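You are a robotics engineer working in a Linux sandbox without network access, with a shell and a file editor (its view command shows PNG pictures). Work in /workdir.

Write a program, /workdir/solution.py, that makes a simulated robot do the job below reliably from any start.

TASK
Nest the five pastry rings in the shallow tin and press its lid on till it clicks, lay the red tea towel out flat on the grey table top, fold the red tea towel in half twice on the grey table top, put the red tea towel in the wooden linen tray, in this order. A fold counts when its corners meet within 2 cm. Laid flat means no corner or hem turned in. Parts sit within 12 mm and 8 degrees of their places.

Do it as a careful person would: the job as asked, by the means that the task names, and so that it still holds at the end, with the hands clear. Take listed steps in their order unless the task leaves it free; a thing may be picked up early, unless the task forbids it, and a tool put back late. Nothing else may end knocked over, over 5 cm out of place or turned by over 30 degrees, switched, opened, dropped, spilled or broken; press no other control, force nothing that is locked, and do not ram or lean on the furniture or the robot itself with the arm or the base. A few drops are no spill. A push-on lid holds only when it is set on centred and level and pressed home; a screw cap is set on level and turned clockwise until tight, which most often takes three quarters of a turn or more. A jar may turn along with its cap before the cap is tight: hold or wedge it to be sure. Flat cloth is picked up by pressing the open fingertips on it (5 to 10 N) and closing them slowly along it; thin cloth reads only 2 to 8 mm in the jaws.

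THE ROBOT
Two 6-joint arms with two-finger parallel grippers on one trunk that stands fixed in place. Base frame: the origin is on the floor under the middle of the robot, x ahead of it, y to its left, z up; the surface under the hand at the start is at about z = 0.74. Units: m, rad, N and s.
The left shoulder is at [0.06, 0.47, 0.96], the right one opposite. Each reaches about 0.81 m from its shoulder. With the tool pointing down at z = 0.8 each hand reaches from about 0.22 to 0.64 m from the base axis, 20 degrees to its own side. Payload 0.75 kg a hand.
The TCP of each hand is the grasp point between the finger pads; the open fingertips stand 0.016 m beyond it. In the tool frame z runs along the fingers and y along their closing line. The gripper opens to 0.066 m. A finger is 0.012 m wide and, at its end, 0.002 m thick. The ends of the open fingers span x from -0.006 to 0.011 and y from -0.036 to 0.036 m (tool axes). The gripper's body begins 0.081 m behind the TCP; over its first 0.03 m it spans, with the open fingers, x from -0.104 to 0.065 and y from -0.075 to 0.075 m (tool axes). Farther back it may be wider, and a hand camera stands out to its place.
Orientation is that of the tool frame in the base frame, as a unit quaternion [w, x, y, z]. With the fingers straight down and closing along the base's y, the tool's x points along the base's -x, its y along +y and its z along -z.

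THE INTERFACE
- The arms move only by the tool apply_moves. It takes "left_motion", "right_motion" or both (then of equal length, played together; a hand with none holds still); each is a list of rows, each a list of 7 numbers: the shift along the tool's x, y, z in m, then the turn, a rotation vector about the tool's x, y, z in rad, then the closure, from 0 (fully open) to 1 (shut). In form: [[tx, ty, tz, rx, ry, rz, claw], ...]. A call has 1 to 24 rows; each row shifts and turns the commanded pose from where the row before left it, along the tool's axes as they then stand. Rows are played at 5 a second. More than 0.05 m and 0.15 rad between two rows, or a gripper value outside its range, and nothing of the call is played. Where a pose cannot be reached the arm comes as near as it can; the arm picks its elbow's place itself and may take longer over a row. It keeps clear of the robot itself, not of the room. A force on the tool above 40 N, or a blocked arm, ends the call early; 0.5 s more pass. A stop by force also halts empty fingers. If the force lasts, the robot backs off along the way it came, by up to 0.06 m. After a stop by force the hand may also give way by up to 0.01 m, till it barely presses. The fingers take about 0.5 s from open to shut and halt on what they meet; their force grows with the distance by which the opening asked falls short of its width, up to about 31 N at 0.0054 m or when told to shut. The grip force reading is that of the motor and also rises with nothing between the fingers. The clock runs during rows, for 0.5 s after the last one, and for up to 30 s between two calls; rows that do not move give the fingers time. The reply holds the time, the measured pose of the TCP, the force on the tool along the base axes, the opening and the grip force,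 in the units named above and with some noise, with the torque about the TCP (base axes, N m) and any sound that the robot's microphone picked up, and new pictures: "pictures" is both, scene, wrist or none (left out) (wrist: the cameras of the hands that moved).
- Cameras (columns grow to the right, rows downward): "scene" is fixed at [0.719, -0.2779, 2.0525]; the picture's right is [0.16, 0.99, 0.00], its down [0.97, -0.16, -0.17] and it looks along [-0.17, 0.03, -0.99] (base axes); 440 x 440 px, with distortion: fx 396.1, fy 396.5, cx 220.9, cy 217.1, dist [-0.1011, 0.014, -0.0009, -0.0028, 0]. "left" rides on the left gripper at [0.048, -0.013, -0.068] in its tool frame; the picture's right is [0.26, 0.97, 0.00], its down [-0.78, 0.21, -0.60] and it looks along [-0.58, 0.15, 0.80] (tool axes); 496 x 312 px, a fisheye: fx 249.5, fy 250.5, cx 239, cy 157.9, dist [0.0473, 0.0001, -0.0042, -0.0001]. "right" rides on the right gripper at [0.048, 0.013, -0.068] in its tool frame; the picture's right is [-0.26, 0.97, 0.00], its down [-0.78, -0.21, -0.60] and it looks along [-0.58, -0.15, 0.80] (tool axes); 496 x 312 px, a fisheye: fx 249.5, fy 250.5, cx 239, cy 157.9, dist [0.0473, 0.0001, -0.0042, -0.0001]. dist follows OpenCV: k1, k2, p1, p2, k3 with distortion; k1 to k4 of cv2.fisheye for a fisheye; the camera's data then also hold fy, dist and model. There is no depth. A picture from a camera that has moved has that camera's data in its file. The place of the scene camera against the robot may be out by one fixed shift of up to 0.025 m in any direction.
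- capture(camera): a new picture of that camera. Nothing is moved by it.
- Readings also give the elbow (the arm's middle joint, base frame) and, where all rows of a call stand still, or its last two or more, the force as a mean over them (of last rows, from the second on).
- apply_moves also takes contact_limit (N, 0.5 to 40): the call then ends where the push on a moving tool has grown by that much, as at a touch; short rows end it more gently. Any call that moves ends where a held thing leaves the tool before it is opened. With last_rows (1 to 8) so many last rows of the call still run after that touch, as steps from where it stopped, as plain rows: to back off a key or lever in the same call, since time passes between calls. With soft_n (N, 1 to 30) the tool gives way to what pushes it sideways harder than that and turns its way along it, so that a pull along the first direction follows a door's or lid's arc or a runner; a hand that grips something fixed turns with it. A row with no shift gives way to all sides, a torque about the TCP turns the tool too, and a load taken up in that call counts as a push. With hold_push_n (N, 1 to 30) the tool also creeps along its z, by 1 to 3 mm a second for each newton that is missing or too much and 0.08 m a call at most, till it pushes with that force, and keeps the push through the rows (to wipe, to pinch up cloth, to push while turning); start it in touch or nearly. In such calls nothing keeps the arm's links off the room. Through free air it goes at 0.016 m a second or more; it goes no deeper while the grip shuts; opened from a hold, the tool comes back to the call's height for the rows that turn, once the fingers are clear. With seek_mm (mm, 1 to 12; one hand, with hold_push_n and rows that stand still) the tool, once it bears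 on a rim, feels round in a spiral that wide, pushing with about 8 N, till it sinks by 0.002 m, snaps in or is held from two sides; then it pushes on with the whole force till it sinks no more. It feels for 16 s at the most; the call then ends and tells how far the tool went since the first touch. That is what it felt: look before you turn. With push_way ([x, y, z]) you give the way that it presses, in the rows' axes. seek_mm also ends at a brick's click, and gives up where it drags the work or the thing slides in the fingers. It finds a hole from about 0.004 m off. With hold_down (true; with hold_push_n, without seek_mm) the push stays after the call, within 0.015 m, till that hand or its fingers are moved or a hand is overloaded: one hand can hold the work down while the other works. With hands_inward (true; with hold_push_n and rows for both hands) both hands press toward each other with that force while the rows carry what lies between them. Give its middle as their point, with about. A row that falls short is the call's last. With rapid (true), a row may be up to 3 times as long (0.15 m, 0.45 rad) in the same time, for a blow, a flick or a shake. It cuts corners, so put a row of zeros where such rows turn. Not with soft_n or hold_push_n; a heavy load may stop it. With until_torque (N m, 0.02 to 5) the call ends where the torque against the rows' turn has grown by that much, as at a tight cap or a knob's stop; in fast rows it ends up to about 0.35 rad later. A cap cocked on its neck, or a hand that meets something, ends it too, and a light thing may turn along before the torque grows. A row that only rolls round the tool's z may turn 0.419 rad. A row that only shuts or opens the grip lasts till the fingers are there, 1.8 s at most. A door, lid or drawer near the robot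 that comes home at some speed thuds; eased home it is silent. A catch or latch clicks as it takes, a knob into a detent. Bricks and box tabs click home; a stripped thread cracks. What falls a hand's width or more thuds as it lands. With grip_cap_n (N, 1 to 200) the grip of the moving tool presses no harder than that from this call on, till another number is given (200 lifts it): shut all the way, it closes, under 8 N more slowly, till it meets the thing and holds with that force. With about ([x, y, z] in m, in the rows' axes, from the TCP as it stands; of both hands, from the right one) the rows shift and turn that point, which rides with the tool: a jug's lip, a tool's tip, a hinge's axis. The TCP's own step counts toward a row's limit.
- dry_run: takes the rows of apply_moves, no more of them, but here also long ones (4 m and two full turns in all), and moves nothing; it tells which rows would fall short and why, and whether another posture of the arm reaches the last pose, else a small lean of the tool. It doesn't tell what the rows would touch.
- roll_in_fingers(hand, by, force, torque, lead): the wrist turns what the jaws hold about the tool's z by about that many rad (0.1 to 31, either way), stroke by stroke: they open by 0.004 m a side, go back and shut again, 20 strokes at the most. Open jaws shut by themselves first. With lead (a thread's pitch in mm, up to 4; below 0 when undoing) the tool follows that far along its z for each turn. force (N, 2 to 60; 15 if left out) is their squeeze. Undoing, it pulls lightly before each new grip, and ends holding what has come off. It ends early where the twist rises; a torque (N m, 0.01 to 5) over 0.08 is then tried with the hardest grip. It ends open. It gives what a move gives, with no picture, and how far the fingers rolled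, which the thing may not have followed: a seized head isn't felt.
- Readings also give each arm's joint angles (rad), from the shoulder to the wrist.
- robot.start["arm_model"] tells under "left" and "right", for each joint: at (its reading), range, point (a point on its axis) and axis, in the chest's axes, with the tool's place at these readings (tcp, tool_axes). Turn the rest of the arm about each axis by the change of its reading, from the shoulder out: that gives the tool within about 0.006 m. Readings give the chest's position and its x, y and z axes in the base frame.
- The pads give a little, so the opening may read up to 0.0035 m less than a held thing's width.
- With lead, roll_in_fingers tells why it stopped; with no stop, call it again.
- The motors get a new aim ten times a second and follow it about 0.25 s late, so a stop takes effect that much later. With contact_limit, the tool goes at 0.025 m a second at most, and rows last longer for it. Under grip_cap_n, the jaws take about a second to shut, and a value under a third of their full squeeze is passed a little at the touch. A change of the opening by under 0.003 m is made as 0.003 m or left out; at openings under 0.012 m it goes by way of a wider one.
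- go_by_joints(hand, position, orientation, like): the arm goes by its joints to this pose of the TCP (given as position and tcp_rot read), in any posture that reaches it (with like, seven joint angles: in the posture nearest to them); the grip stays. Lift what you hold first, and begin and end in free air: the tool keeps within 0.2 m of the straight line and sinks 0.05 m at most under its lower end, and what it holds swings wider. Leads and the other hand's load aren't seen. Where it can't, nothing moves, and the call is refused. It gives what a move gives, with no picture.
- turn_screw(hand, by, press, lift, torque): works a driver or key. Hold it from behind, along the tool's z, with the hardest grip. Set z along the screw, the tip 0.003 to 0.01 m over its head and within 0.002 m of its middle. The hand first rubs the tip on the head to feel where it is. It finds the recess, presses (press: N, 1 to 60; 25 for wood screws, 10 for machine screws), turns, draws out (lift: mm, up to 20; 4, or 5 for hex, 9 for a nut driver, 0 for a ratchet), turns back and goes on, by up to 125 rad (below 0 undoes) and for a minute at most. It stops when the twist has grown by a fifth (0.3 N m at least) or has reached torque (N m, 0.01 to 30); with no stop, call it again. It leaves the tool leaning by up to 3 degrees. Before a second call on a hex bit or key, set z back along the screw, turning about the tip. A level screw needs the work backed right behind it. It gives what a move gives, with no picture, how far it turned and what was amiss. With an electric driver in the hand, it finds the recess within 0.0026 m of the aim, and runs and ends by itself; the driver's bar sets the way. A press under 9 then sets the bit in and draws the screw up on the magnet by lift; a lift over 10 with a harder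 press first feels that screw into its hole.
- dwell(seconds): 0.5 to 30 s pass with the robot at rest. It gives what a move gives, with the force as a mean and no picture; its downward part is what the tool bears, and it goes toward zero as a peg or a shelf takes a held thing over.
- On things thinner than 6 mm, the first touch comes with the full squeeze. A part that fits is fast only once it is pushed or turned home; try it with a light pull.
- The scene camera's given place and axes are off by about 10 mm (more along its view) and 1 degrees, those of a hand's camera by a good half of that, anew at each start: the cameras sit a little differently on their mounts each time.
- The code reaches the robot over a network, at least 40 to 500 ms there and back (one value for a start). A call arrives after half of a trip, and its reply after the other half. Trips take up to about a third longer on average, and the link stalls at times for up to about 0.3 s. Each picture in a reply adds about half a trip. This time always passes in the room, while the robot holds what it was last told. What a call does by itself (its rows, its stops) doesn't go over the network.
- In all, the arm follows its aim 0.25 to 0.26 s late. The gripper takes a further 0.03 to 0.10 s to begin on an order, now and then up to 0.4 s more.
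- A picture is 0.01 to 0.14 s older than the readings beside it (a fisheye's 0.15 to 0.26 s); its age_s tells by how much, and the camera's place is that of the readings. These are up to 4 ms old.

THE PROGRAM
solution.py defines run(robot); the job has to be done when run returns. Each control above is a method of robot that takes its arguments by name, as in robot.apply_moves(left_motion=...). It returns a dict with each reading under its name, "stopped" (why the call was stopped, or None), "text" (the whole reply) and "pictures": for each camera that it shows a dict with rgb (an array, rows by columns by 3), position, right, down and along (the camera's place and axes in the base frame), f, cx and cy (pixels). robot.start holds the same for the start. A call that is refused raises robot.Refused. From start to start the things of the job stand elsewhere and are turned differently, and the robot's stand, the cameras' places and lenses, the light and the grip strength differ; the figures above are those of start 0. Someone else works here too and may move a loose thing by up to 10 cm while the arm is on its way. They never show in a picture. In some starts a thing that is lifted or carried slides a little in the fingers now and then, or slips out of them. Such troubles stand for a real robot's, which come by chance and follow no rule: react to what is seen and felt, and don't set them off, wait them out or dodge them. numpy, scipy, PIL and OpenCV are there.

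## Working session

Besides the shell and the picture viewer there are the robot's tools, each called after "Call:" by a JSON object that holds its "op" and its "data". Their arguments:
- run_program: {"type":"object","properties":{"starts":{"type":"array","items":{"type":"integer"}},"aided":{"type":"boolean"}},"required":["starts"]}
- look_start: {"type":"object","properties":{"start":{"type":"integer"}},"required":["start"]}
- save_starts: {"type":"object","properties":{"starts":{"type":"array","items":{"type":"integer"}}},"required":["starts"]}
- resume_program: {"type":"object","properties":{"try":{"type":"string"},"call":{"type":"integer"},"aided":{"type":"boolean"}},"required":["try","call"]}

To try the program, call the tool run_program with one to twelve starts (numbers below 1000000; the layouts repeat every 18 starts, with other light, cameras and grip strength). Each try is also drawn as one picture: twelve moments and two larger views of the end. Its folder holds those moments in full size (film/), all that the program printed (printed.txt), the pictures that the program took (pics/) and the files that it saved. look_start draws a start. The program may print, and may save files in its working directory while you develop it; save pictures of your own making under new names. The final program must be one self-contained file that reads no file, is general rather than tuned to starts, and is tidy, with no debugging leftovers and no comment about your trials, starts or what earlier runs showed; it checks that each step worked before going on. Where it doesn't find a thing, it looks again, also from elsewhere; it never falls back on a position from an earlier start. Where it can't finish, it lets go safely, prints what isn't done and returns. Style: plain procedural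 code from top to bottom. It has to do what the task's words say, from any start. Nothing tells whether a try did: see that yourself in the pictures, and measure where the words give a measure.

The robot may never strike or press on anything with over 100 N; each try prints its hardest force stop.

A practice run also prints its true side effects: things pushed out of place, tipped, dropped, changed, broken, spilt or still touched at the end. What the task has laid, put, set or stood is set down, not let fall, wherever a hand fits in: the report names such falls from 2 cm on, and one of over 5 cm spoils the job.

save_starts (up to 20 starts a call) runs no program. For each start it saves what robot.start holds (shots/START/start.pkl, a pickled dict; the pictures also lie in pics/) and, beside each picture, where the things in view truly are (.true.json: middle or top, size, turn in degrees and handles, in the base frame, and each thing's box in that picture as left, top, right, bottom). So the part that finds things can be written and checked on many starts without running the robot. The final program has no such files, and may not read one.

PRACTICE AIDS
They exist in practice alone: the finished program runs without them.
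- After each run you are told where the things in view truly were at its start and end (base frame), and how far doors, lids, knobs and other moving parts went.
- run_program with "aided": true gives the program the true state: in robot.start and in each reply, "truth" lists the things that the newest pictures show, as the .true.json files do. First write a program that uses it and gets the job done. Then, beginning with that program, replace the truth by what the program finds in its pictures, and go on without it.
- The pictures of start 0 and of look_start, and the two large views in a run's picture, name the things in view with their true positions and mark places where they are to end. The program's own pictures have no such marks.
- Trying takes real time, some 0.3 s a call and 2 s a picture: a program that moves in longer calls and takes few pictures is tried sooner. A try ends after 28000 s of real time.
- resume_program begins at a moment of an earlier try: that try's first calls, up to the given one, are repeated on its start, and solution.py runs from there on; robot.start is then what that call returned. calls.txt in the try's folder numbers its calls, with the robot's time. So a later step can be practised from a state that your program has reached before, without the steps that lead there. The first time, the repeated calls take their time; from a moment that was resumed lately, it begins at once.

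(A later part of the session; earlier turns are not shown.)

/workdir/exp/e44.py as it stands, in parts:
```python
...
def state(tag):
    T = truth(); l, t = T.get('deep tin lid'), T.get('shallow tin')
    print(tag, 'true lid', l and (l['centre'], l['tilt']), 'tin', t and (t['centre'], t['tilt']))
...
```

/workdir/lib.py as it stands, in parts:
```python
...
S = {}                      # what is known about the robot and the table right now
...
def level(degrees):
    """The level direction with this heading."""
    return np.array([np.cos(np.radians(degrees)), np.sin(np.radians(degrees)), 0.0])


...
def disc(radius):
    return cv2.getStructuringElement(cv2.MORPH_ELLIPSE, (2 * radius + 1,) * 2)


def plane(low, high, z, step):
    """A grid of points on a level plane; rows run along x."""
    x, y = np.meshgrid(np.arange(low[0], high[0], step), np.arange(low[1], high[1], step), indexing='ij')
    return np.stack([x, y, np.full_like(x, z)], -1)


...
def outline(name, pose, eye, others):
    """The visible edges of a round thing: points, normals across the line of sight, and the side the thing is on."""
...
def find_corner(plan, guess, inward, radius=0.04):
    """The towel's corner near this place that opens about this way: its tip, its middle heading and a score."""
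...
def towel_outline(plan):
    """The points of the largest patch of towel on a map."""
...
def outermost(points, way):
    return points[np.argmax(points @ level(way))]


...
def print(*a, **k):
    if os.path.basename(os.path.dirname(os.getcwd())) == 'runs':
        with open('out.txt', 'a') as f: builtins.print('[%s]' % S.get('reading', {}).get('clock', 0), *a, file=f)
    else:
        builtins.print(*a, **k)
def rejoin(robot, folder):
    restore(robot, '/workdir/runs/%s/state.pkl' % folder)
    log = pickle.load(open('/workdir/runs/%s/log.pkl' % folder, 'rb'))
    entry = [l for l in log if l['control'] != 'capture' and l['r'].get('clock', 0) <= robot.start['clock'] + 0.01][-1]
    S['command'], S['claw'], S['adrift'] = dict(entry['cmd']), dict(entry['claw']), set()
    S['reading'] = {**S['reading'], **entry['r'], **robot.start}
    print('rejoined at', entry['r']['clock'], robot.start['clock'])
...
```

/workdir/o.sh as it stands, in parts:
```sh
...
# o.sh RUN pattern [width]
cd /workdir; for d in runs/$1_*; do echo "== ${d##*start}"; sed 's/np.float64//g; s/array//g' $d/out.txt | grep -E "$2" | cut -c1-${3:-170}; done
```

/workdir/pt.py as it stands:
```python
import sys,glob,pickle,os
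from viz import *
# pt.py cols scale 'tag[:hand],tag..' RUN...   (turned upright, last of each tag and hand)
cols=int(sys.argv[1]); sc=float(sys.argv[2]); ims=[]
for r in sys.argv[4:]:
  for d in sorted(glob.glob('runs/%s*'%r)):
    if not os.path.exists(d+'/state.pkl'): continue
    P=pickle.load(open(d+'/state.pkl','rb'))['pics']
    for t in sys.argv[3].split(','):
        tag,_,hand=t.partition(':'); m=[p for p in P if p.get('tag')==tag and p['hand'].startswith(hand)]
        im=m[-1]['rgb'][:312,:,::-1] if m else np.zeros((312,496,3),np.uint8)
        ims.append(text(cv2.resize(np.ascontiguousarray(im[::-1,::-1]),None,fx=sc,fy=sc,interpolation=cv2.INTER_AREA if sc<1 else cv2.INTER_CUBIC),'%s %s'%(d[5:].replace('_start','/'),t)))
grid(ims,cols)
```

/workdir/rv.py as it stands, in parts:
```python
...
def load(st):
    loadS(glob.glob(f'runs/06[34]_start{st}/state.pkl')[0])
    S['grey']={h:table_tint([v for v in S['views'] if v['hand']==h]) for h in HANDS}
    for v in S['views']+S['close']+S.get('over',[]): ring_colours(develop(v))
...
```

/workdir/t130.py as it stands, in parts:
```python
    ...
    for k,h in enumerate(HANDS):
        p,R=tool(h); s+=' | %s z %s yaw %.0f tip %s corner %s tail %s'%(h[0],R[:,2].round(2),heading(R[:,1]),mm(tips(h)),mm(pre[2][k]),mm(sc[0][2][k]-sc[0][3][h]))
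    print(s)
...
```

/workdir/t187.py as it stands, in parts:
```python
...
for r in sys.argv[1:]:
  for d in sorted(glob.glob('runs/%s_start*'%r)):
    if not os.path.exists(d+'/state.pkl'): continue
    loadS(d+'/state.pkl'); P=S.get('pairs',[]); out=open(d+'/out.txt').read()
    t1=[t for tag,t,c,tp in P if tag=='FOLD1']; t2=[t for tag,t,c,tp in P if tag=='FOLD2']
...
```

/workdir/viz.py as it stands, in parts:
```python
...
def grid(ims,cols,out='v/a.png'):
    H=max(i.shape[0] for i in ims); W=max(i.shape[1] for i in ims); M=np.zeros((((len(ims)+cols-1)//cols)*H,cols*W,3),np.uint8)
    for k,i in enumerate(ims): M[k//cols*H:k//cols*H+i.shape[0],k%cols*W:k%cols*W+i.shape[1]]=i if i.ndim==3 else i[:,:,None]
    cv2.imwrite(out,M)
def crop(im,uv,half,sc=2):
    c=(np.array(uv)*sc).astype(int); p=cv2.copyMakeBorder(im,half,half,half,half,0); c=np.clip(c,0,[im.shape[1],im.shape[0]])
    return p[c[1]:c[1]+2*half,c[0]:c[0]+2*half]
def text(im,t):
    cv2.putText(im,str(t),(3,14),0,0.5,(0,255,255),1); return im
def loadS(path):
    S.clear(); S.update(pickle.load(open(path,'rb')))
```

View /workdir/v/a.png

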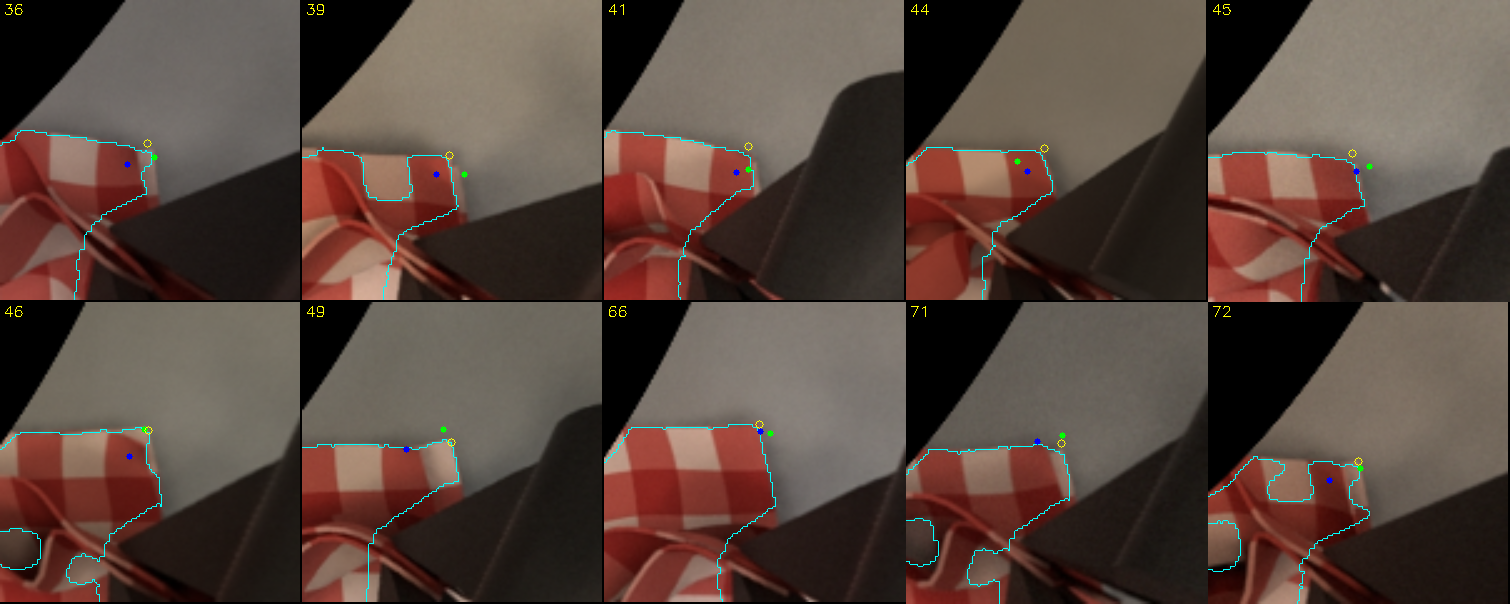

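```bash
cd /workdir; cat > t188.py <<'E'
import sys,glob,pickle,re
from lib import *
for r in sys.argv[1:]:
  for d in sorted(glob.glob('runs/%s_start*'%r)):
    if not os.path.exists(d+'/state.pkl'): continue
    st=pickle.load(open(d+'/state.pkl','rb')); P=st.get('pairs',[]); out=open(d+'/out.txt').read().replace('np.float64','').replace('array','')
    G=[(t,c,tp) for tag,t,c,tp in P if tag=='gripped']; T=[(t,c,tp) for tag,t,c,tp in P if tag=='TRAY']
    if not T: continue
    t,c,tp=G[0]; fo=[m for m in re.findall(r'\[([\d.]+)\] folded (\S+) (\S+) \[(.*)\] (\S+)',out) if float(m[0])<t][-1]
    tr=[m for m in re.findall(r'\[([\d.]+)\] tray (.*)',out) if float(m[0])<t][-1]; tr=eval(tr[1].replace('([','[').replace('])',']'))
    gp=[m for m in re.findall(r"\[([\d.]+)\] scraped \[(.*)\] \[\('right', (\S+),",out) if float(m[0])<=t+.1][-1]
    w=float(fo[4]); M=np.array([level(w),level(w+90)]); c2=T[0][1]
    w2=[m for m in re.findall(r'\[([\d.]+)\] folded (\S+) (\S+) \[(.*)\] (\S+)',out)]
    M2=np.array([level(tr[1]+90),level(tr[1]+180)])
    sh=np.array([M2@(c2[k]-c2[3])-M@(c[k]-c[3]) for k in range(3)])*1000
    print(r,d[-2:],'towel',fo[1],fo[2],'way %.0f'%w,'tray',np.round(np.array(tr[0][:2])*1000),'yaw %.0f'%tr[1],'turn %.0f'%(tr[1]+90-w),'dx %d'%(1000*(tr[0][0]-tp['right'][0])),'gap',gp[2],'shift ahead',sh[:,0].round(),'lat',sh[:,1].round())
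E
python3 t188.py 132 130 128; python3 pt.py 4 0.7 'gripped:right,at wall:right,laid:right,tray:right' 132_start36 132_start4[1456] 132_start66
```

```text
132 36 towel 416 -152 way 87 tray [ 406. -486.] yaw -3 turn 0 dx -13 gap 0.0081 shift ahead [ -5.  -7. -13.] lat [ 7.  9. 20.]
132 41 towel 413 -49 way 104 tray [ 445. -363.] yaw 6 turn -8 dx 20 gap 0.0105 shift ahead [-2. -8. -7.] lat [ -7. -12. -10.]
132 44 towel 411 -46 way 88 tray [ 424. -426.] yaw -10 turn -8 dx 9 gap 0.0064 shift ahead [-7. -3. -5.] lat [-0. -2.  2.]
132 45 towel 404 -98 way 101 tray [ 415. -510.] yaw 8 turn -4 dx -2 gap 0.0087 shift ahead [-4. -3. -8.] lat [-2. -7. -8.]
132 46 towel 411 -109 way 81 tray [ 448. -429.] yaw -8 turn 1 dx 43 gap 0.01 shift ahead [ -7. -12. -17.] lat [-2.  6.  7.]
132 49 towel 414 -74 way 106 tray [ 451. -435.] yaw 6 turn -10 dx 25 gap 0.0065 shift ahead [-4. -7. -5.] lat [-1. -4.  1.]
132 66 towel 409 -85 way 99 tray [ 427. -465.] yaw 3 turn -6 dx 12 gap 0.0035 shift ahead [ -7. -13.  -9.] lat [-3. -7. -6.]
132 71 towel 414 -80 way 95 tray [ 403. -375.] yaw -2 turn -7 dx -18 gap 0.0112 shift ahead [-11. -10. -15.] lat [-2. -2.  0.]
130 36 towel 415 -153 way 87 tray [ 403. -480.] yaw -3 turn -0 dx -9 gap 0.0039 shift ahead [ -3.  -4. -10.] lat [-0. -4. -4.]
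130 39 towel 411 -114 way 104 tray [ 412. -414.] yaw 2 turn -12 dx -8 gap 0.0112 shift ahead [ -7.  -3. -21.] lat [-5. -4. -4.]
130 41 towel 410 -51 way 105 tray [ 445. -363.] yaw 8 turn -7 dx 23 gap 0.01 shift ahead [ -4.  -2. -15.] lat [-1. -1. -1.]
130 44 towel 410 -45 way 85 tray [ 424. -426.] yaw -10 turn -5 dx 14 gap 0.0032 shift ahead [-15. -20. -19.] lat [-1.  1. -7.]
130 45 towel 412 -106 way 100 tray [ 412. -510.] yaw 8 turn -2 dx -10 gap 0.0117 shift ahead [-11. -11. -11.] lat [2. 4. 5.]
130 46 towel 411 -107 way 82 tray [ 448. -429.] yaw -9 turn -1 dx 46 gap 0.0036 shift ahead [-19.  -3.  -4.] lat [ -1. -14.  -8.]
130 47 towel 413 -92 way 95 tray [ 448. -474.] yaw 0 turn -5 dx 30 gap 0.0035 shift ahead [-2. -5. -7.] lat [ 1.  3. -3.]
130 48 towel 412 -83 way 100 tray [ 430. -465.] yaw 3 turn -7 dx 14 gap 0.0038 shift ahead [ -8. -10. -11.] lat [-1. -3. -5.]
130 49 towel 412 -69 way 102 tray [ 451. -435.] yaw 6 turn -6 dx 26 gap 0.0081 shift ahead [ -4. -30. -31.] lat [8. 9. 7.]
130 61 towel 413 -93 way 101 tray [ 439. -465.] yaw 4 turn -7 dx 16 gap 0.009 shift ahead [ -3.  -4. -18.] lat [-1.  5. 12.]
130 72 towel 414 -153 way 89 tray [ 403. -483.] yaw -3 turn -2 dx -13 gap 0.0103 shift ahead [ -7. -13. -27.] lat [-2. -7. -6.]
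128 38 towel 427 -105 way 92 tray [ 391. -444.] yaw -2 turn -4 dx -38 gap 0.003 shift ahead [-12. -13. -16.] lat [-0. -2. -3.]
128 62 towel 430 -43 way 78 tray [ 427. -426.] yaw -10 turn 2 dx 5 gap 0.0108 shift ahead [ -6.  -9. -13.] lat [-2.  1. -2.]
128 63 towel 423 -101 way 93 tray [ 412. -516.] yaw 8 turn 4 dx -16 gap 0.0097 shift ahead [  1.  -0. -10.] lat [0. 1. 0.]
128 64 towel 422 -109 way 81 tray [ 448. -423.] yaw -8 turn 1 dx 30 gap 0.0099 shift ahead [ -3.  -1. -13.] lat [ 1.  2. -5.]
128 65 towel 434 -83 way 90 tray [ 451. -477.] yaw 0 turn 0 dx 12 gap 0.0096 shift ahead [  1.  -3. -14.] lat [-1.  0. -7.]
128 66 towel 428 -83 way 84 tray [ 430. -468.] yaw 3 turn 9 dx 4 gap 0.0018 shift ahead [ -6.  -8. -22.] lat [-2.  4.  1.]
128 67 towel 425 -54 way 99 tray [ 454. -435.] yaw 6 turn -3 dx 19 gap 0.003 shift ahead [ -5.  -1. -10.] lat [-3. -3. -2.]
128 69 towel 426 -75 way 74 tray [ 442. -438.] yaw -10 turn 6 dx 26 gap 0.0037 shift ahead [ -6.  -7. -15.] lat [ -0.  -6. -12.]
128 70 towel 431 -73 way 98 tray [ 484. -399.] yaw 3 turn -5 dx 40 gap 0.0029 shift ahead [ -7.  -8. -15.] lat [ 1.  1. -7.]
```

View /workdir/v/a.png

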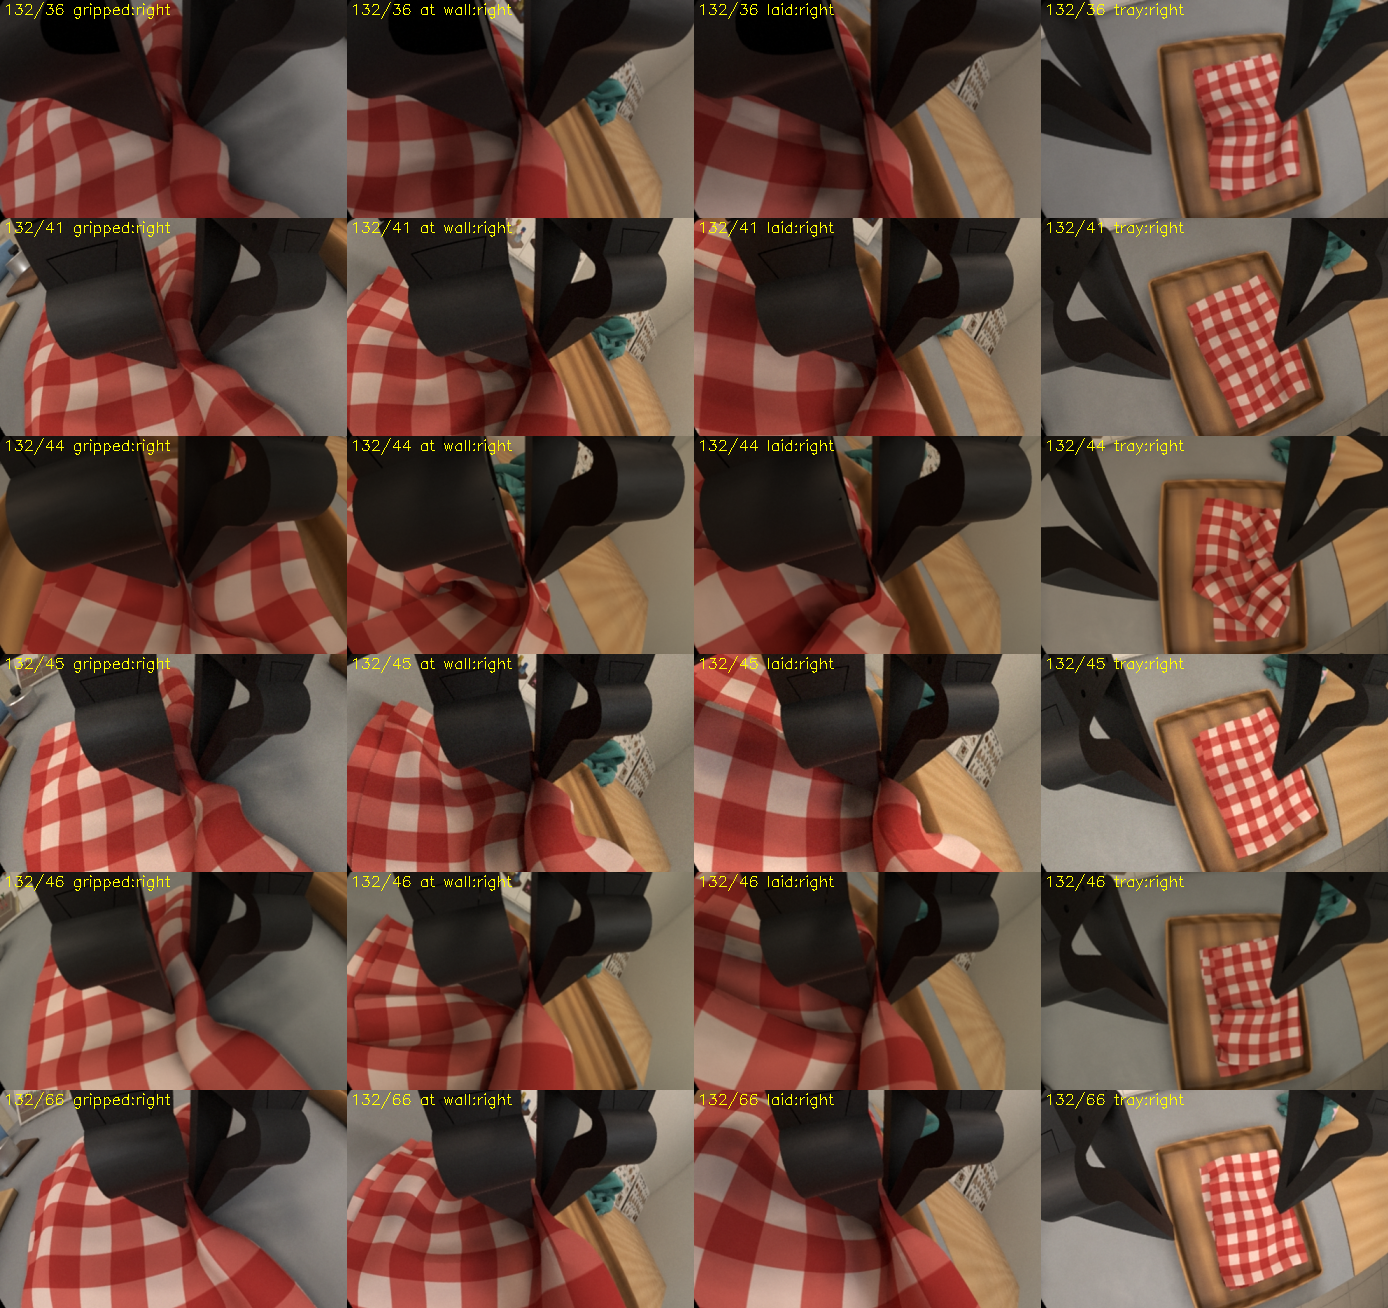

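```bash
cd /workdir; grep -E 'flat near|corners flatten|scraped|fell|backing' runs/132_start47/out.txt | sed 's/np.float64//g; s/array//g' | cut -c1-210; ls runs/132_start47 runs/132_start47/* | head -40; cat t180.py; sed -n 60,72p exp/dev.py; sed -n 85,90p exp/dev.py
```

```text
[75.8] corners flatten {'left': ([0.2419, 0.0186, 0.743], -53, 0.96), 'right': ([0.2592, -0.2908, 0.743], 50, 0.97)}
[99.8] scraped [1, 1] [('left', 0.002, 33.4), ('right', 0.0025, 32.5)]
[121.0] backing off right -8.8
[151.9] flat near 0.249 towel [[0.241, 0.031, 0.741], [0.259, -0.301, 0.75], [0.76, -0.3, 0.746], [0.752, 0.05, 0.743]] open 1.0 top 0.751
[155.9] corners flatten {'left': ([0.248, 0.0335, 0.743], -38, 0.91), 'right': ([0.2566, -0.3014, 0.743], 40, 0.91)}
[180.2] scraped [1, 1] [('left', 0.0018, 33.0), ('right', 0.0018, 33.0)]
[229.9] flat near 0.249 towel [[0.228, 0.016, 0.741], [0.256, -0.321, 0.748], [0.757, -0.283, 0.744], [0.73, 0.069, 0.741]] open 1.0 top 0.752
[234.3] corners flatten {'left': ([0.2315, 0.0159, 0.743], -32, 0.87), 'right': ([0.2596, -0.3228, 0.743], 49, 0.97)}
[247.8] corners flatten {'left': ([0.2433, 0.0205, 0.743], -35, 0.88), 'right': ([0.2562, -0.318, 0.743], 46, 0.97)}
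[258.0] backing off left -7.300000000000001
[270.4] scraped [1, 1] [('left', 0.0018, 32.5), ('right', 0.002, 33.1)]
[291.3] backing off right -7.6
[301.4] backing off left -10.3
[323.9] flat near 0.249 towel [[0.212, 0.017, 0.741], [0.248, -0.319, 0.747], [0.752, -0.261, 0.743], [0.707, 0.088, 0.741]] open 1.0 top 0.755
[327.9] corners flatten {'left': ([0.2185, 0.0174, 0.743], -30, 0.91), 'right': ([0.2518, -0.3203, 0.743], 51, 0.97)}
[341.6] corners flatten {'left': ([0.2352, 0.0272, 0.743], -37, 0.95), 'right': ([0.2491, -0.3171, 0.743], 49, 0.97)}
[366.9] scraped [1, 1] [('left', 0.002, 33.1), ('right', 0.0025, 33.1)]
[388.0] backing off right -7.9
[418.2] flat near 0.249 towel [[0.241, 0.021, 0.741], [0.26, -0.311, 0.751], [0.761, -0.306, 0.743], [0.749, 0.046, 0.741]] open 1.0 top 0.751
[422.4] corners flatten {'left': ([0.2469, 0.0217, 0.743], -37, 0.9), 'right': ([0.2551, -0.3109, 0.743], 38, 0.9)}
[444.7] scraped [1, 1] [('left', 0.002, 33.0), ('right', 0.0018, 33.3)]
[493.4] flat near 0.249 towel [[0.234, 0.018, 0.741], [0.258, -0.314, 0.748], [0.755, -0.3, 0.744], [0.74, 0.052, 0.741]] open 1.0 top 0.754
[497.8] corners flatten {'left': ([0.2398, 0.0209, 0.743], -36, 0.89), 'right': ([0.2536, -0.3115, 0.743], 41, 0.88)}
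[523.3] scraped [1, 1] [('left', 0.002, 33.4), ('right', 0.0018, 32.8)]
[573.6] flat near 0.249 towel [[0.229, 0.027, 0.741], [0.257, -0.31, 0.75], [0.758, -0.3, 0.744], [0.742, 0.051, 0.741]] open 1.0 top 0.753
runs/132_start47/calls.txt
runs/132_start47/film.png
runs/132_start47/log.pkl
runs/132_start47/out.txt
runs/132_start47/printed.txt
runs/132_start47/solution.py
runs/132_start47/state.pkl

runs/132_start47:
calls.txt
film
film.png
log.pkl
out.txt
pics
printed.txt
solution.py
state.pkl

runs/132_start47/film:
00_0s.png
01_41s.png
02_76s.png
03_100s.png
04_146s.png
05_199s.png
06_248s.png
07_328s.png
08_423s.png
09_494s.png
10_555s.png
11_601s.png

runs/132_start47/pics:
000_left.json
000_left.png
000_right.json
000_right.png
000_scene.json
000_scene.png
import sys,glob,os,re,json,cv2,numpy as np
run=sys.argv[1]; which=[int(k) for k in sys.argv[2].split(',')]; hand=sys.argv[3]; sc=float(sys.argv[4]); crop=[int(v) for v in sys.argv[5].split(',')]
ims=[]
for d in sorted(glob.glob('runs/%s_start*'%run)):
    both=sorted(int(os.path.basename(f).split('_')[0]) for f in glob.glob(d+'/pics/*_left.png') if os.path.exists(f.replace('_left','_right')))
    if len(both)<14: continue
    for k in which:
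        im=cv2.imread(d+'/pics/%03d_%s.png'%(both[k],hand))[crop[1]:crop[3],crop[0]:crop[2]]
        im=cv2.resize(im,None,fx=sc,fy=sc,interpolation=cv2.INTER_CUBIC)
        cv2.putText(im,'%s %d'%(d[-2:],both[k]),(3,14),0,0.5,(0,255,255),1); ims.append(im)
cols=int(sys.argv[6]); H,W=ims[0].shape[:2]; rows=(len(ims)+cols-1)//cols
M=np.zeros((rows*H,cols*W,3),np.uint8)
for k,i in enumerate(ims): M[(k//cols)*H:(k//cols)*H+H,(k%cols)*W:(k%cols)*W+W]=i
cv2.imwrite('v/a.png',M)
    entry = [l for l in log if l['control'] != 'capture' and l['r'].get('clock', 0) <= robot.start['clock'] + 0.01][-1]
    S['command'], S['claw'], S['adrift'] = dict(entry['cmd']), dict(entry['claw']), set()
    S['reading'] = {**S['reading'], **entry['r'], **robot.start}
    print('rejoined at', entry['r']['clock'], robot.start['clock'])
def tname(n): return {'tin':'shallow tin','lid':'deep tin lid'}.get(n,n+' pastry ring')
def trace(what, name, pose, score, views, *more):
    T = {t['name']: t for t in S['reading'].get('truth', [])}.get(tname(name))
    print(what, name, 'score %.2f' % score, 'foot', (pose[0] * 1000).round(1), 'tilt %.1f' % degrees_between(pose[1], UP), '' if T is None else 'true %s %s' % (((middle_of(name, pose) - T['centre']) * 1000).round(), T['tilt']), *more)
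    S.setdefault('trace', []).append(dict(what=what, name=name, pose=pose, score=score, clock=S['reading']['clock'], others=others_than(name), held=S['held'], views=[{k: v[k] for k in v if k not in ('tint', 'shade', 'free', 'with held', *RINGS)} for v in views]))
def save(name='state'):
    slim = lambda v: {k: v[k] for k in v if k not in ('tint', 'shade', 'free', 'with held', *RINGS)}
    pickle.dump({k: ([slim(x) for x in v] if k in ('views', 'pics', 'over') else v) for k, v in S.items() if k != 'robot'}, open(name + '.pkl', 'wb'))
    print('saved', name, 'at call', S.get('n'), 'clock', S['reading']['clock'])
    cv2.putText(im, '%d ' % S['reading']['clock'] + ' '.join('%.2f' % c[2] for c in corners), (3, 14), 0, 0.45, (0, 255, 255), 1)
    S.setdefault('charts', []).append(im)
def prepare(robot):
    quick(robot)
    S['grey'] = {h: table_tint([v for v in S['views'] if v['hand'] == h]) for h in HANDS}
    for v in S['views']: develop(v)
```

```bash
cd /workdir; cat > t189.py <<'E'
from viz import *
loadS('runs/132_start47/state.pkl')
ims=[p['rgb'][:,:,::-1].copy() for p in S['pics'] if p['tag']=='flatten' and p['hand']=='left']
ims=[np.ascontiguousarray(i[::-1,::-1]) for i in ims]
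ch=[c for c in S['charts'] if c.shape[0]>250]
print([c.shape for c in S['charts']][:14])
grid(ims[1:7]+[cv2.resize(c,None,fx=.9,fy=.9) for c in ch[0::4][:3]],3)
E
python3 t189.py
```

```text
[(220, 220, 3), (220, 220, 3), (220, 221, 3), (220, 220, 3), (340, 280, 3), (340, 280, 3), (340, 280, 3), (340, 280, 3), (221, 220, 3), (220, 220, 3), (340, 280, 3), (340, 280, 3), (340, 280, 3), (340, 280, 3)]
```

View /workdir/v/a.png

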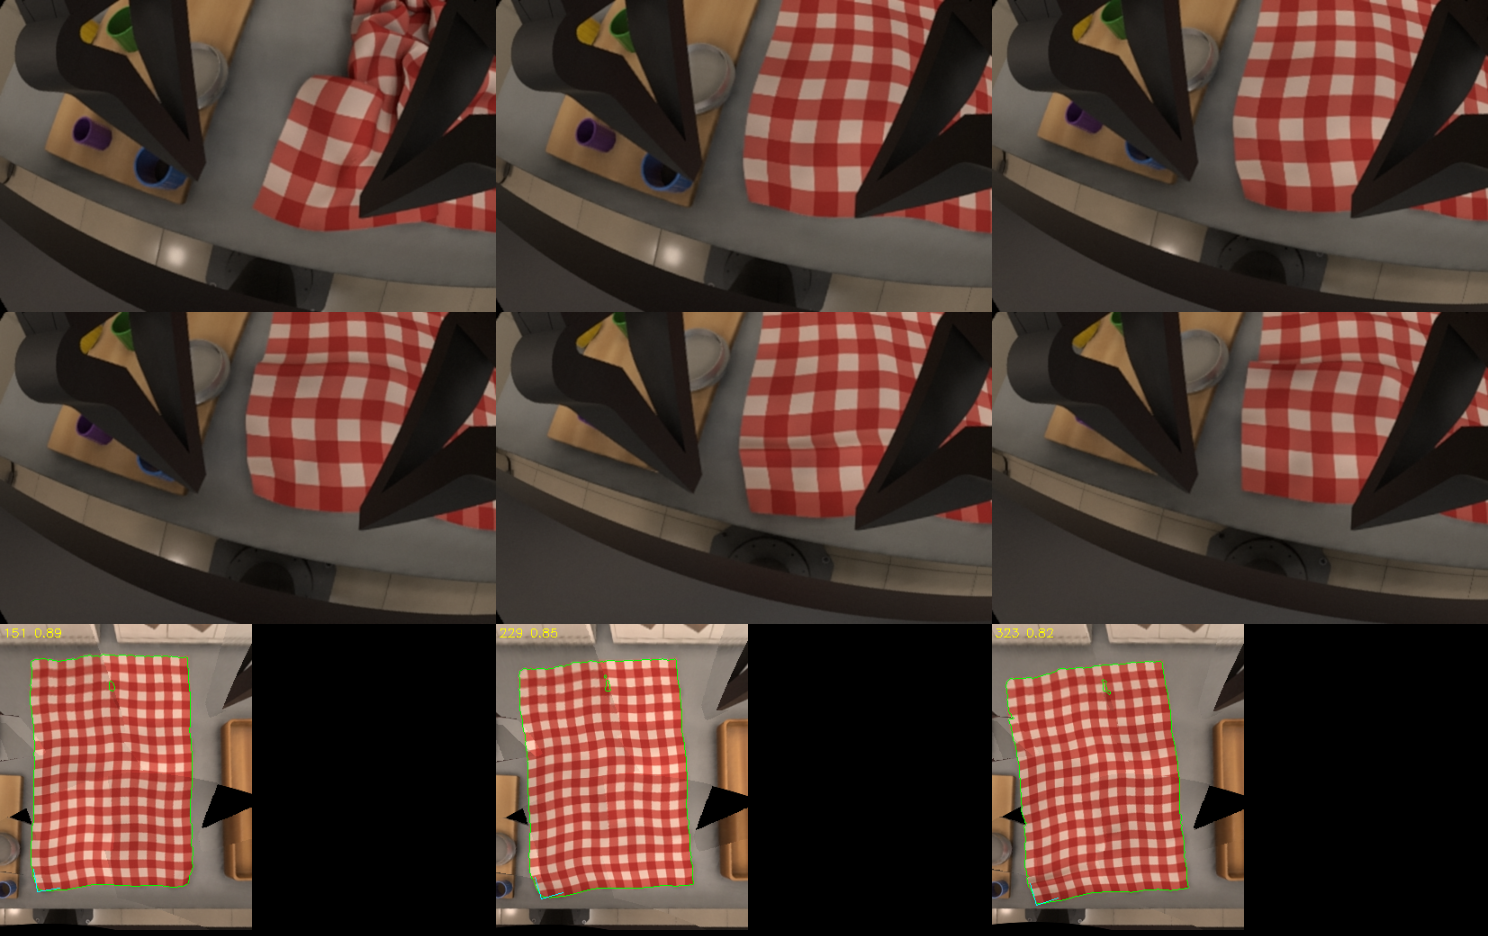

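```bash
cd /workdir; cat > t190.py <<'E'
import sys,glob,re
from viz import *
import lib
lib.keep_chart=lambda *a:None
ims=[]
def area(outline,inward,step): return 1e6*max(np.sum(dp<dp.min()+0.012) for dp in [outline@level(inward+t) for t in (-20,-10,0,10,20)])*step**2
for r in sys.argv[1:]:
  for d in sorted(glob.glob('runs/%s_start*'%r)):
    if not os.path.exists(d+'/state.pkl'): continue
    st=pickle.load(open(d+'/state.pkl','rb'))
    for c in [c for c in st.get('charts',[]) if c.shape[0]>300][3::4]:
        im=c[::-1,::-1]; g=((im[...,1]==255)&(im[...,2]==0)).astype(np.uint8)
        m=ndimage.binary_fill_holes(cv2.morphologyEx(g,cv2.MORPH_CLOSE,disc(2))); m=cv2.morphologyEx(m.astype(np.uint8),cv2.MORPH_OPEN,disc(1))
        plan=dict(points=plane((0,0),(m.shape[0]*.002-.001,m.shape[1]*.002-.001),0,0.002),step=0.002,cloth=m.astype(np.float32))
        try: o=towel_outline(plan)
        except Trouble: continue
        for k,way in enumerate((-45,45,135,-135)):
            tip,w,sc=find_corner(plan,outermost(o,way+180),way,0.03); a,b=area(o,way,.002),area(o,w,.002)
            if max(a,b)>500:
                print(r,d[-2:],'ABCD'[k],round(a),round(b),round(w-way),round(sc,2)); uv=np.array(c.shape[1::-1])-tip[1::-1]/.002
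                ims.append(text(cv2.resize(crop(c,uv,40,1),None,fx=2.2,fy=2.2,interpolation=cv2.INTER_CUBIC),'%s %s %d %d'%(r,d[-2:],a,b)))
grid(ims,10)
E
time python3 t190.py 132 130 129 128 127 126 125
```

```text
132 39 A 564 436 5 0.89
132 44 A 508 480 3 0.88
132 45 A 524 416 6 0.93
132 47 A 632 448 10 0.9
132 47 B 508 500 -8 0.88
132 47 A 816 532 14 0.86
132 47 A 832 424 17 0.92
132 47 A 680 460 8 0.89
132 47 B 472 524 -9 0.88
132 47 A 708 496 12 0.87
132 47 B 448 504 -5 0.84
132 47 A 556 392 9 0.93
132 47 B 492 524 -9 0.84
132 49 A 524 380 8 0.92
132 72 A 576 456 6 0.88
130 39 B 556 520 -13 0.81
130 41 A 644 448 11 0.89
130 41 A 568 328 11 0.93
130 43 A 756 504 9 0.87
130 43 A 796 400 13 0.92
130 43 B 596 624 19 0.79
130 43 B 448 504 -7 0.88
130 44 A 512 480 3 0.89
130 45 A 524 432 6 0.9
130 48 B 468 552 -7 0.86
130 72 B 536 464 9 0.9
128 38 A 592 428 7 0.91
128 63 A 516 388 6 0.93
128 64 A 556 448 6 0.89
128 65 A 572 452 6 0.9
128 67 B 512 528 -9 0.87
128 71 A 576 444 10 0.89
128 71 B 488 504 -3 0.81
128 71 B 536 2604 20 0.88
128 72 B 480 1420 19 0.89
128 72 D 1000 328 -12 0.9
128 72 B 540 544 -16 0.82
128 72 A 652 424 23 0.88
128 72 B 1572 480 -18 0.87
128 72 D 1640 276 -24 0.96
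127 62 A 528 400 8 0.92
127 64 A 516 404 8 0.91
127 65 A 568 452 7 0.91
127 69 A 548 420 6 0.91
127 72 A 600 452 7 0.87
127 72 D 384 516 6 0.87
127 72 B 632 588 -6 0.79
126 36 B 452 1044 8 0.96
126 38 A 520 656 -10 0.72
126 38 B 876 840 -11 0.7
126 39 A 404 528 8 0.81
126 39 B 644 656 0 0.77
126 41 A 552 580 -4 0.75
126 41 B 604 512 -2 0.9
126 43 A 584 356 11 0.92
126 43 B 1668 632 -12 0.83
126 43 C 528 340 11 0.92
126 44 B 668 816 -1 0.8
126 45 A 520 528 5 0.82
126 45 B 512 620 8 0.96
126 46 B 552 1552 -17 0.83
126 47 A 708 664 6 0.76
126 47 B 1312 976 28 0.65
126 48 A 552 372 7 0.93
126 48 B 608 608 0 0.96
126 51 B 648 872 -18 0.67
126 52 B 1048 1744 -26 0.62
125 36 B 664 620 11 0.83
125 36 B 872 3368 22 0.8
125 36 A 536 368 9 0.93
125 36 B 808 632 12 0.73
125 36 B 700 1292 13 0.67
125 36 B 540 836 5 0.85
125 36 C 820 292 -15 0.84
125 36 D 1172 288 -20 0.96
125 38 A 508 356 9 0.93
125 44 A 540 420 7 0.9
125 46 A 544 384 11 0.92
125 47 A 516 388 7 0.92
125 48 A 564 400 7 0.93
125 51 B 784 3740 22 0.76
125 51 B 692 1220 -25 0.72
125 51 D 1184 1252 26 0.95
125 51 A 624 404 8 0.92
125 51 A 716 408 13 0.92
125 51 B 592 564 6 0.78
125 52 A 496 504 7 0.94
125 52 A 516 440 1 0.91
125 52 A 536 536 10 0.9
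125 52 A 536 608 3 0.92
125 52 A 548 456 2 0.9
real	0m33.039s
user	0m31.461s
sys	0m1.056s
```

View /workdir/v/a.png

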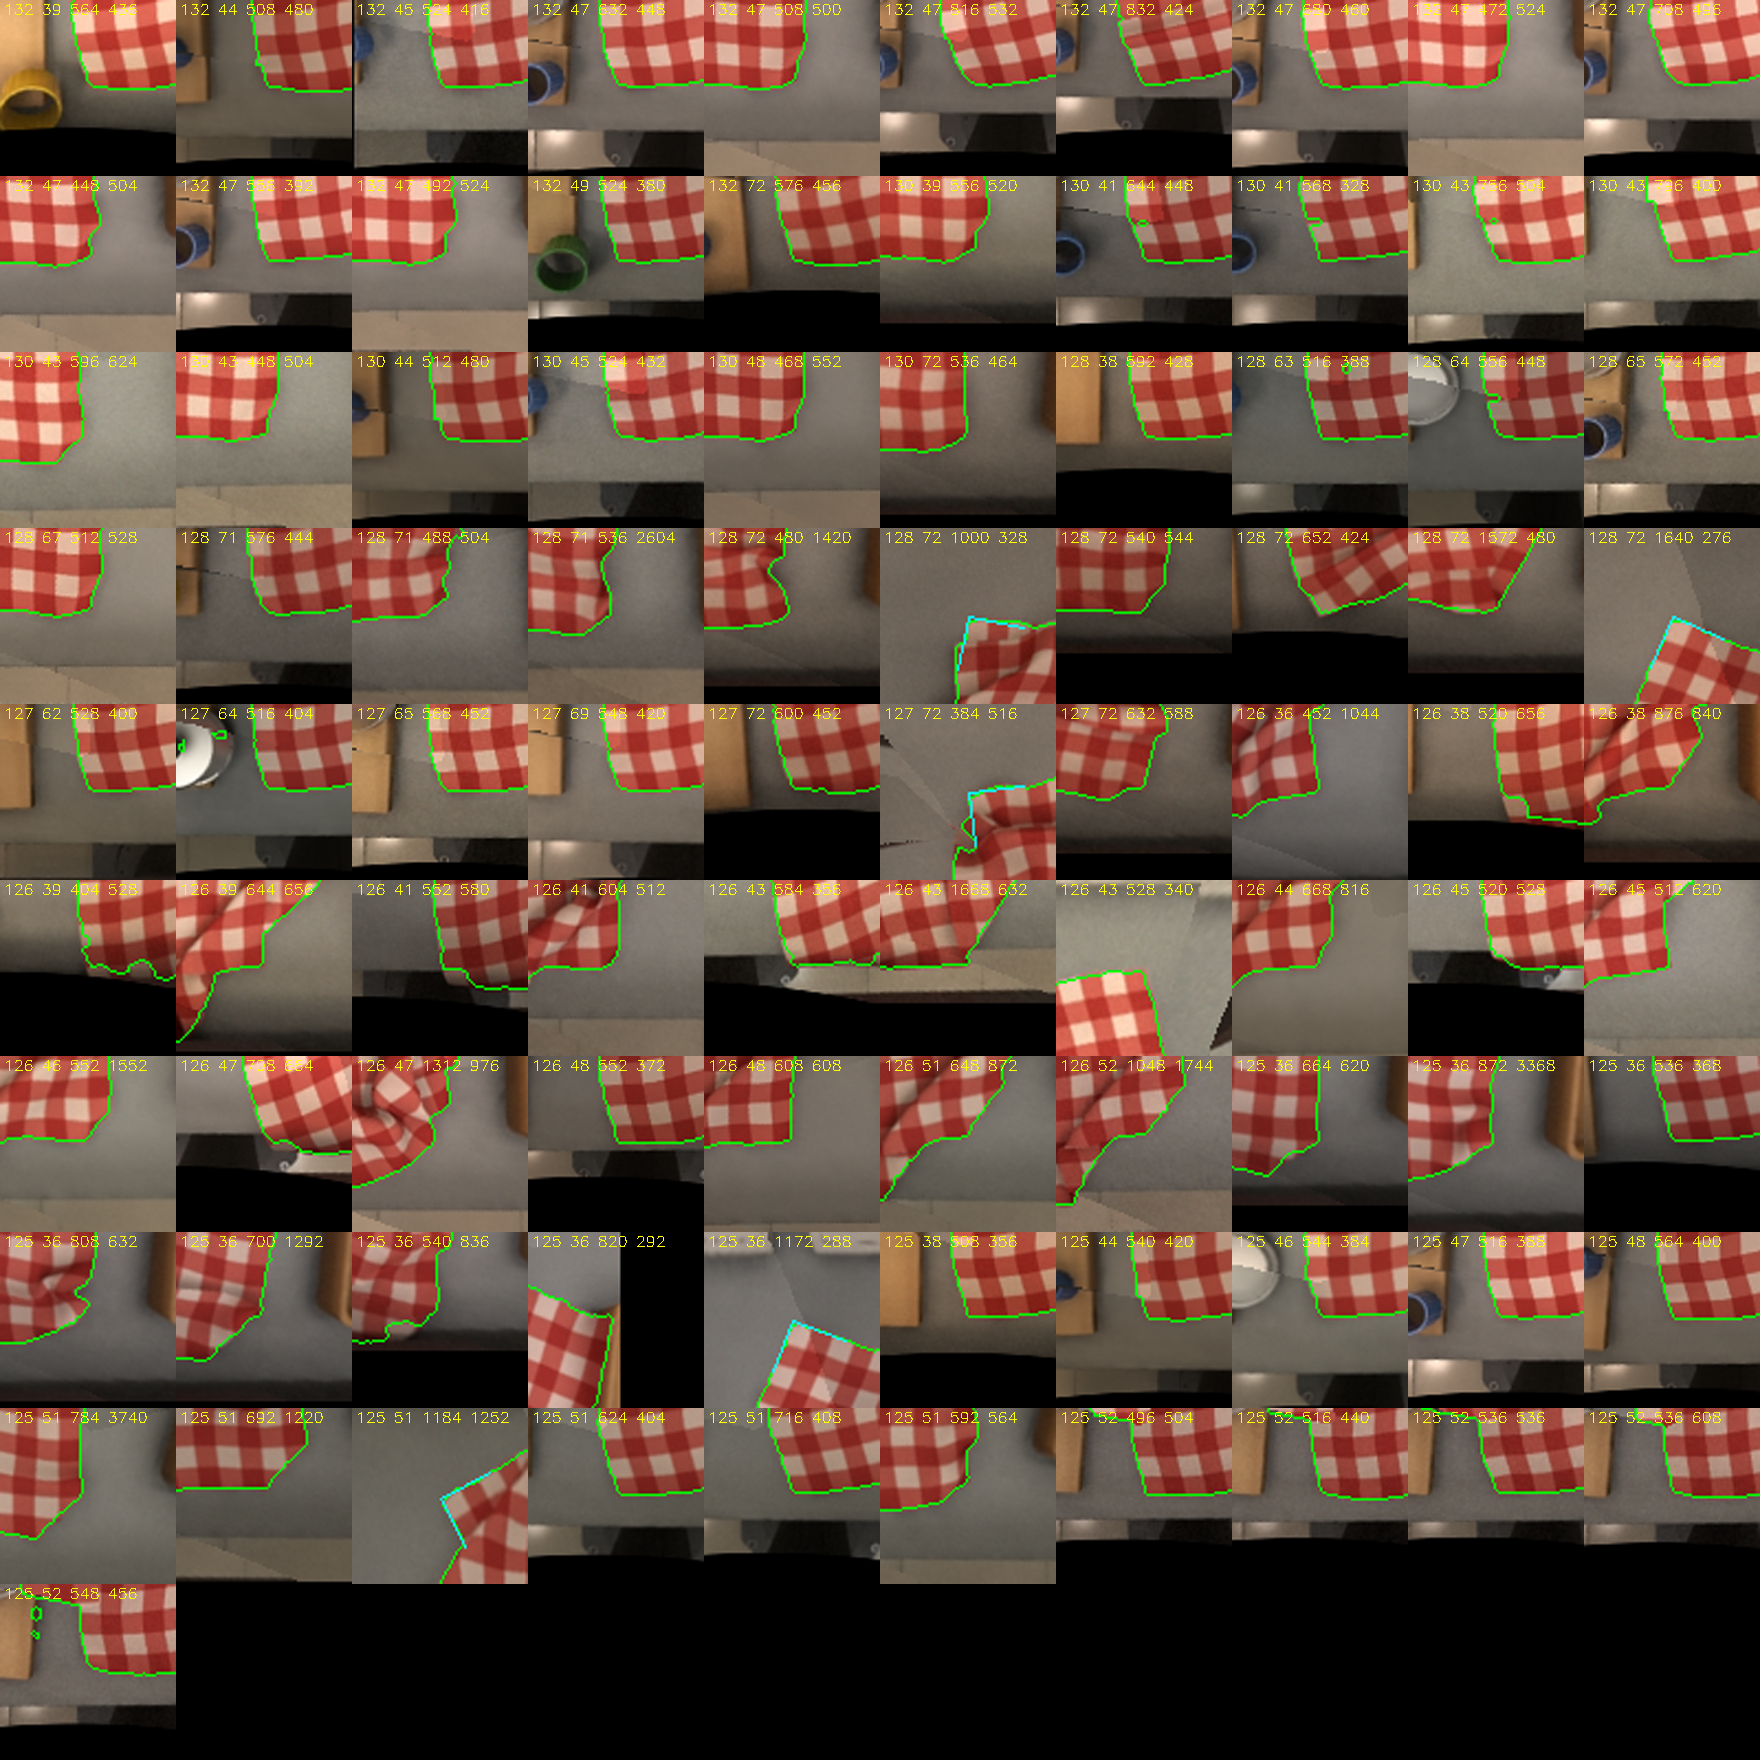

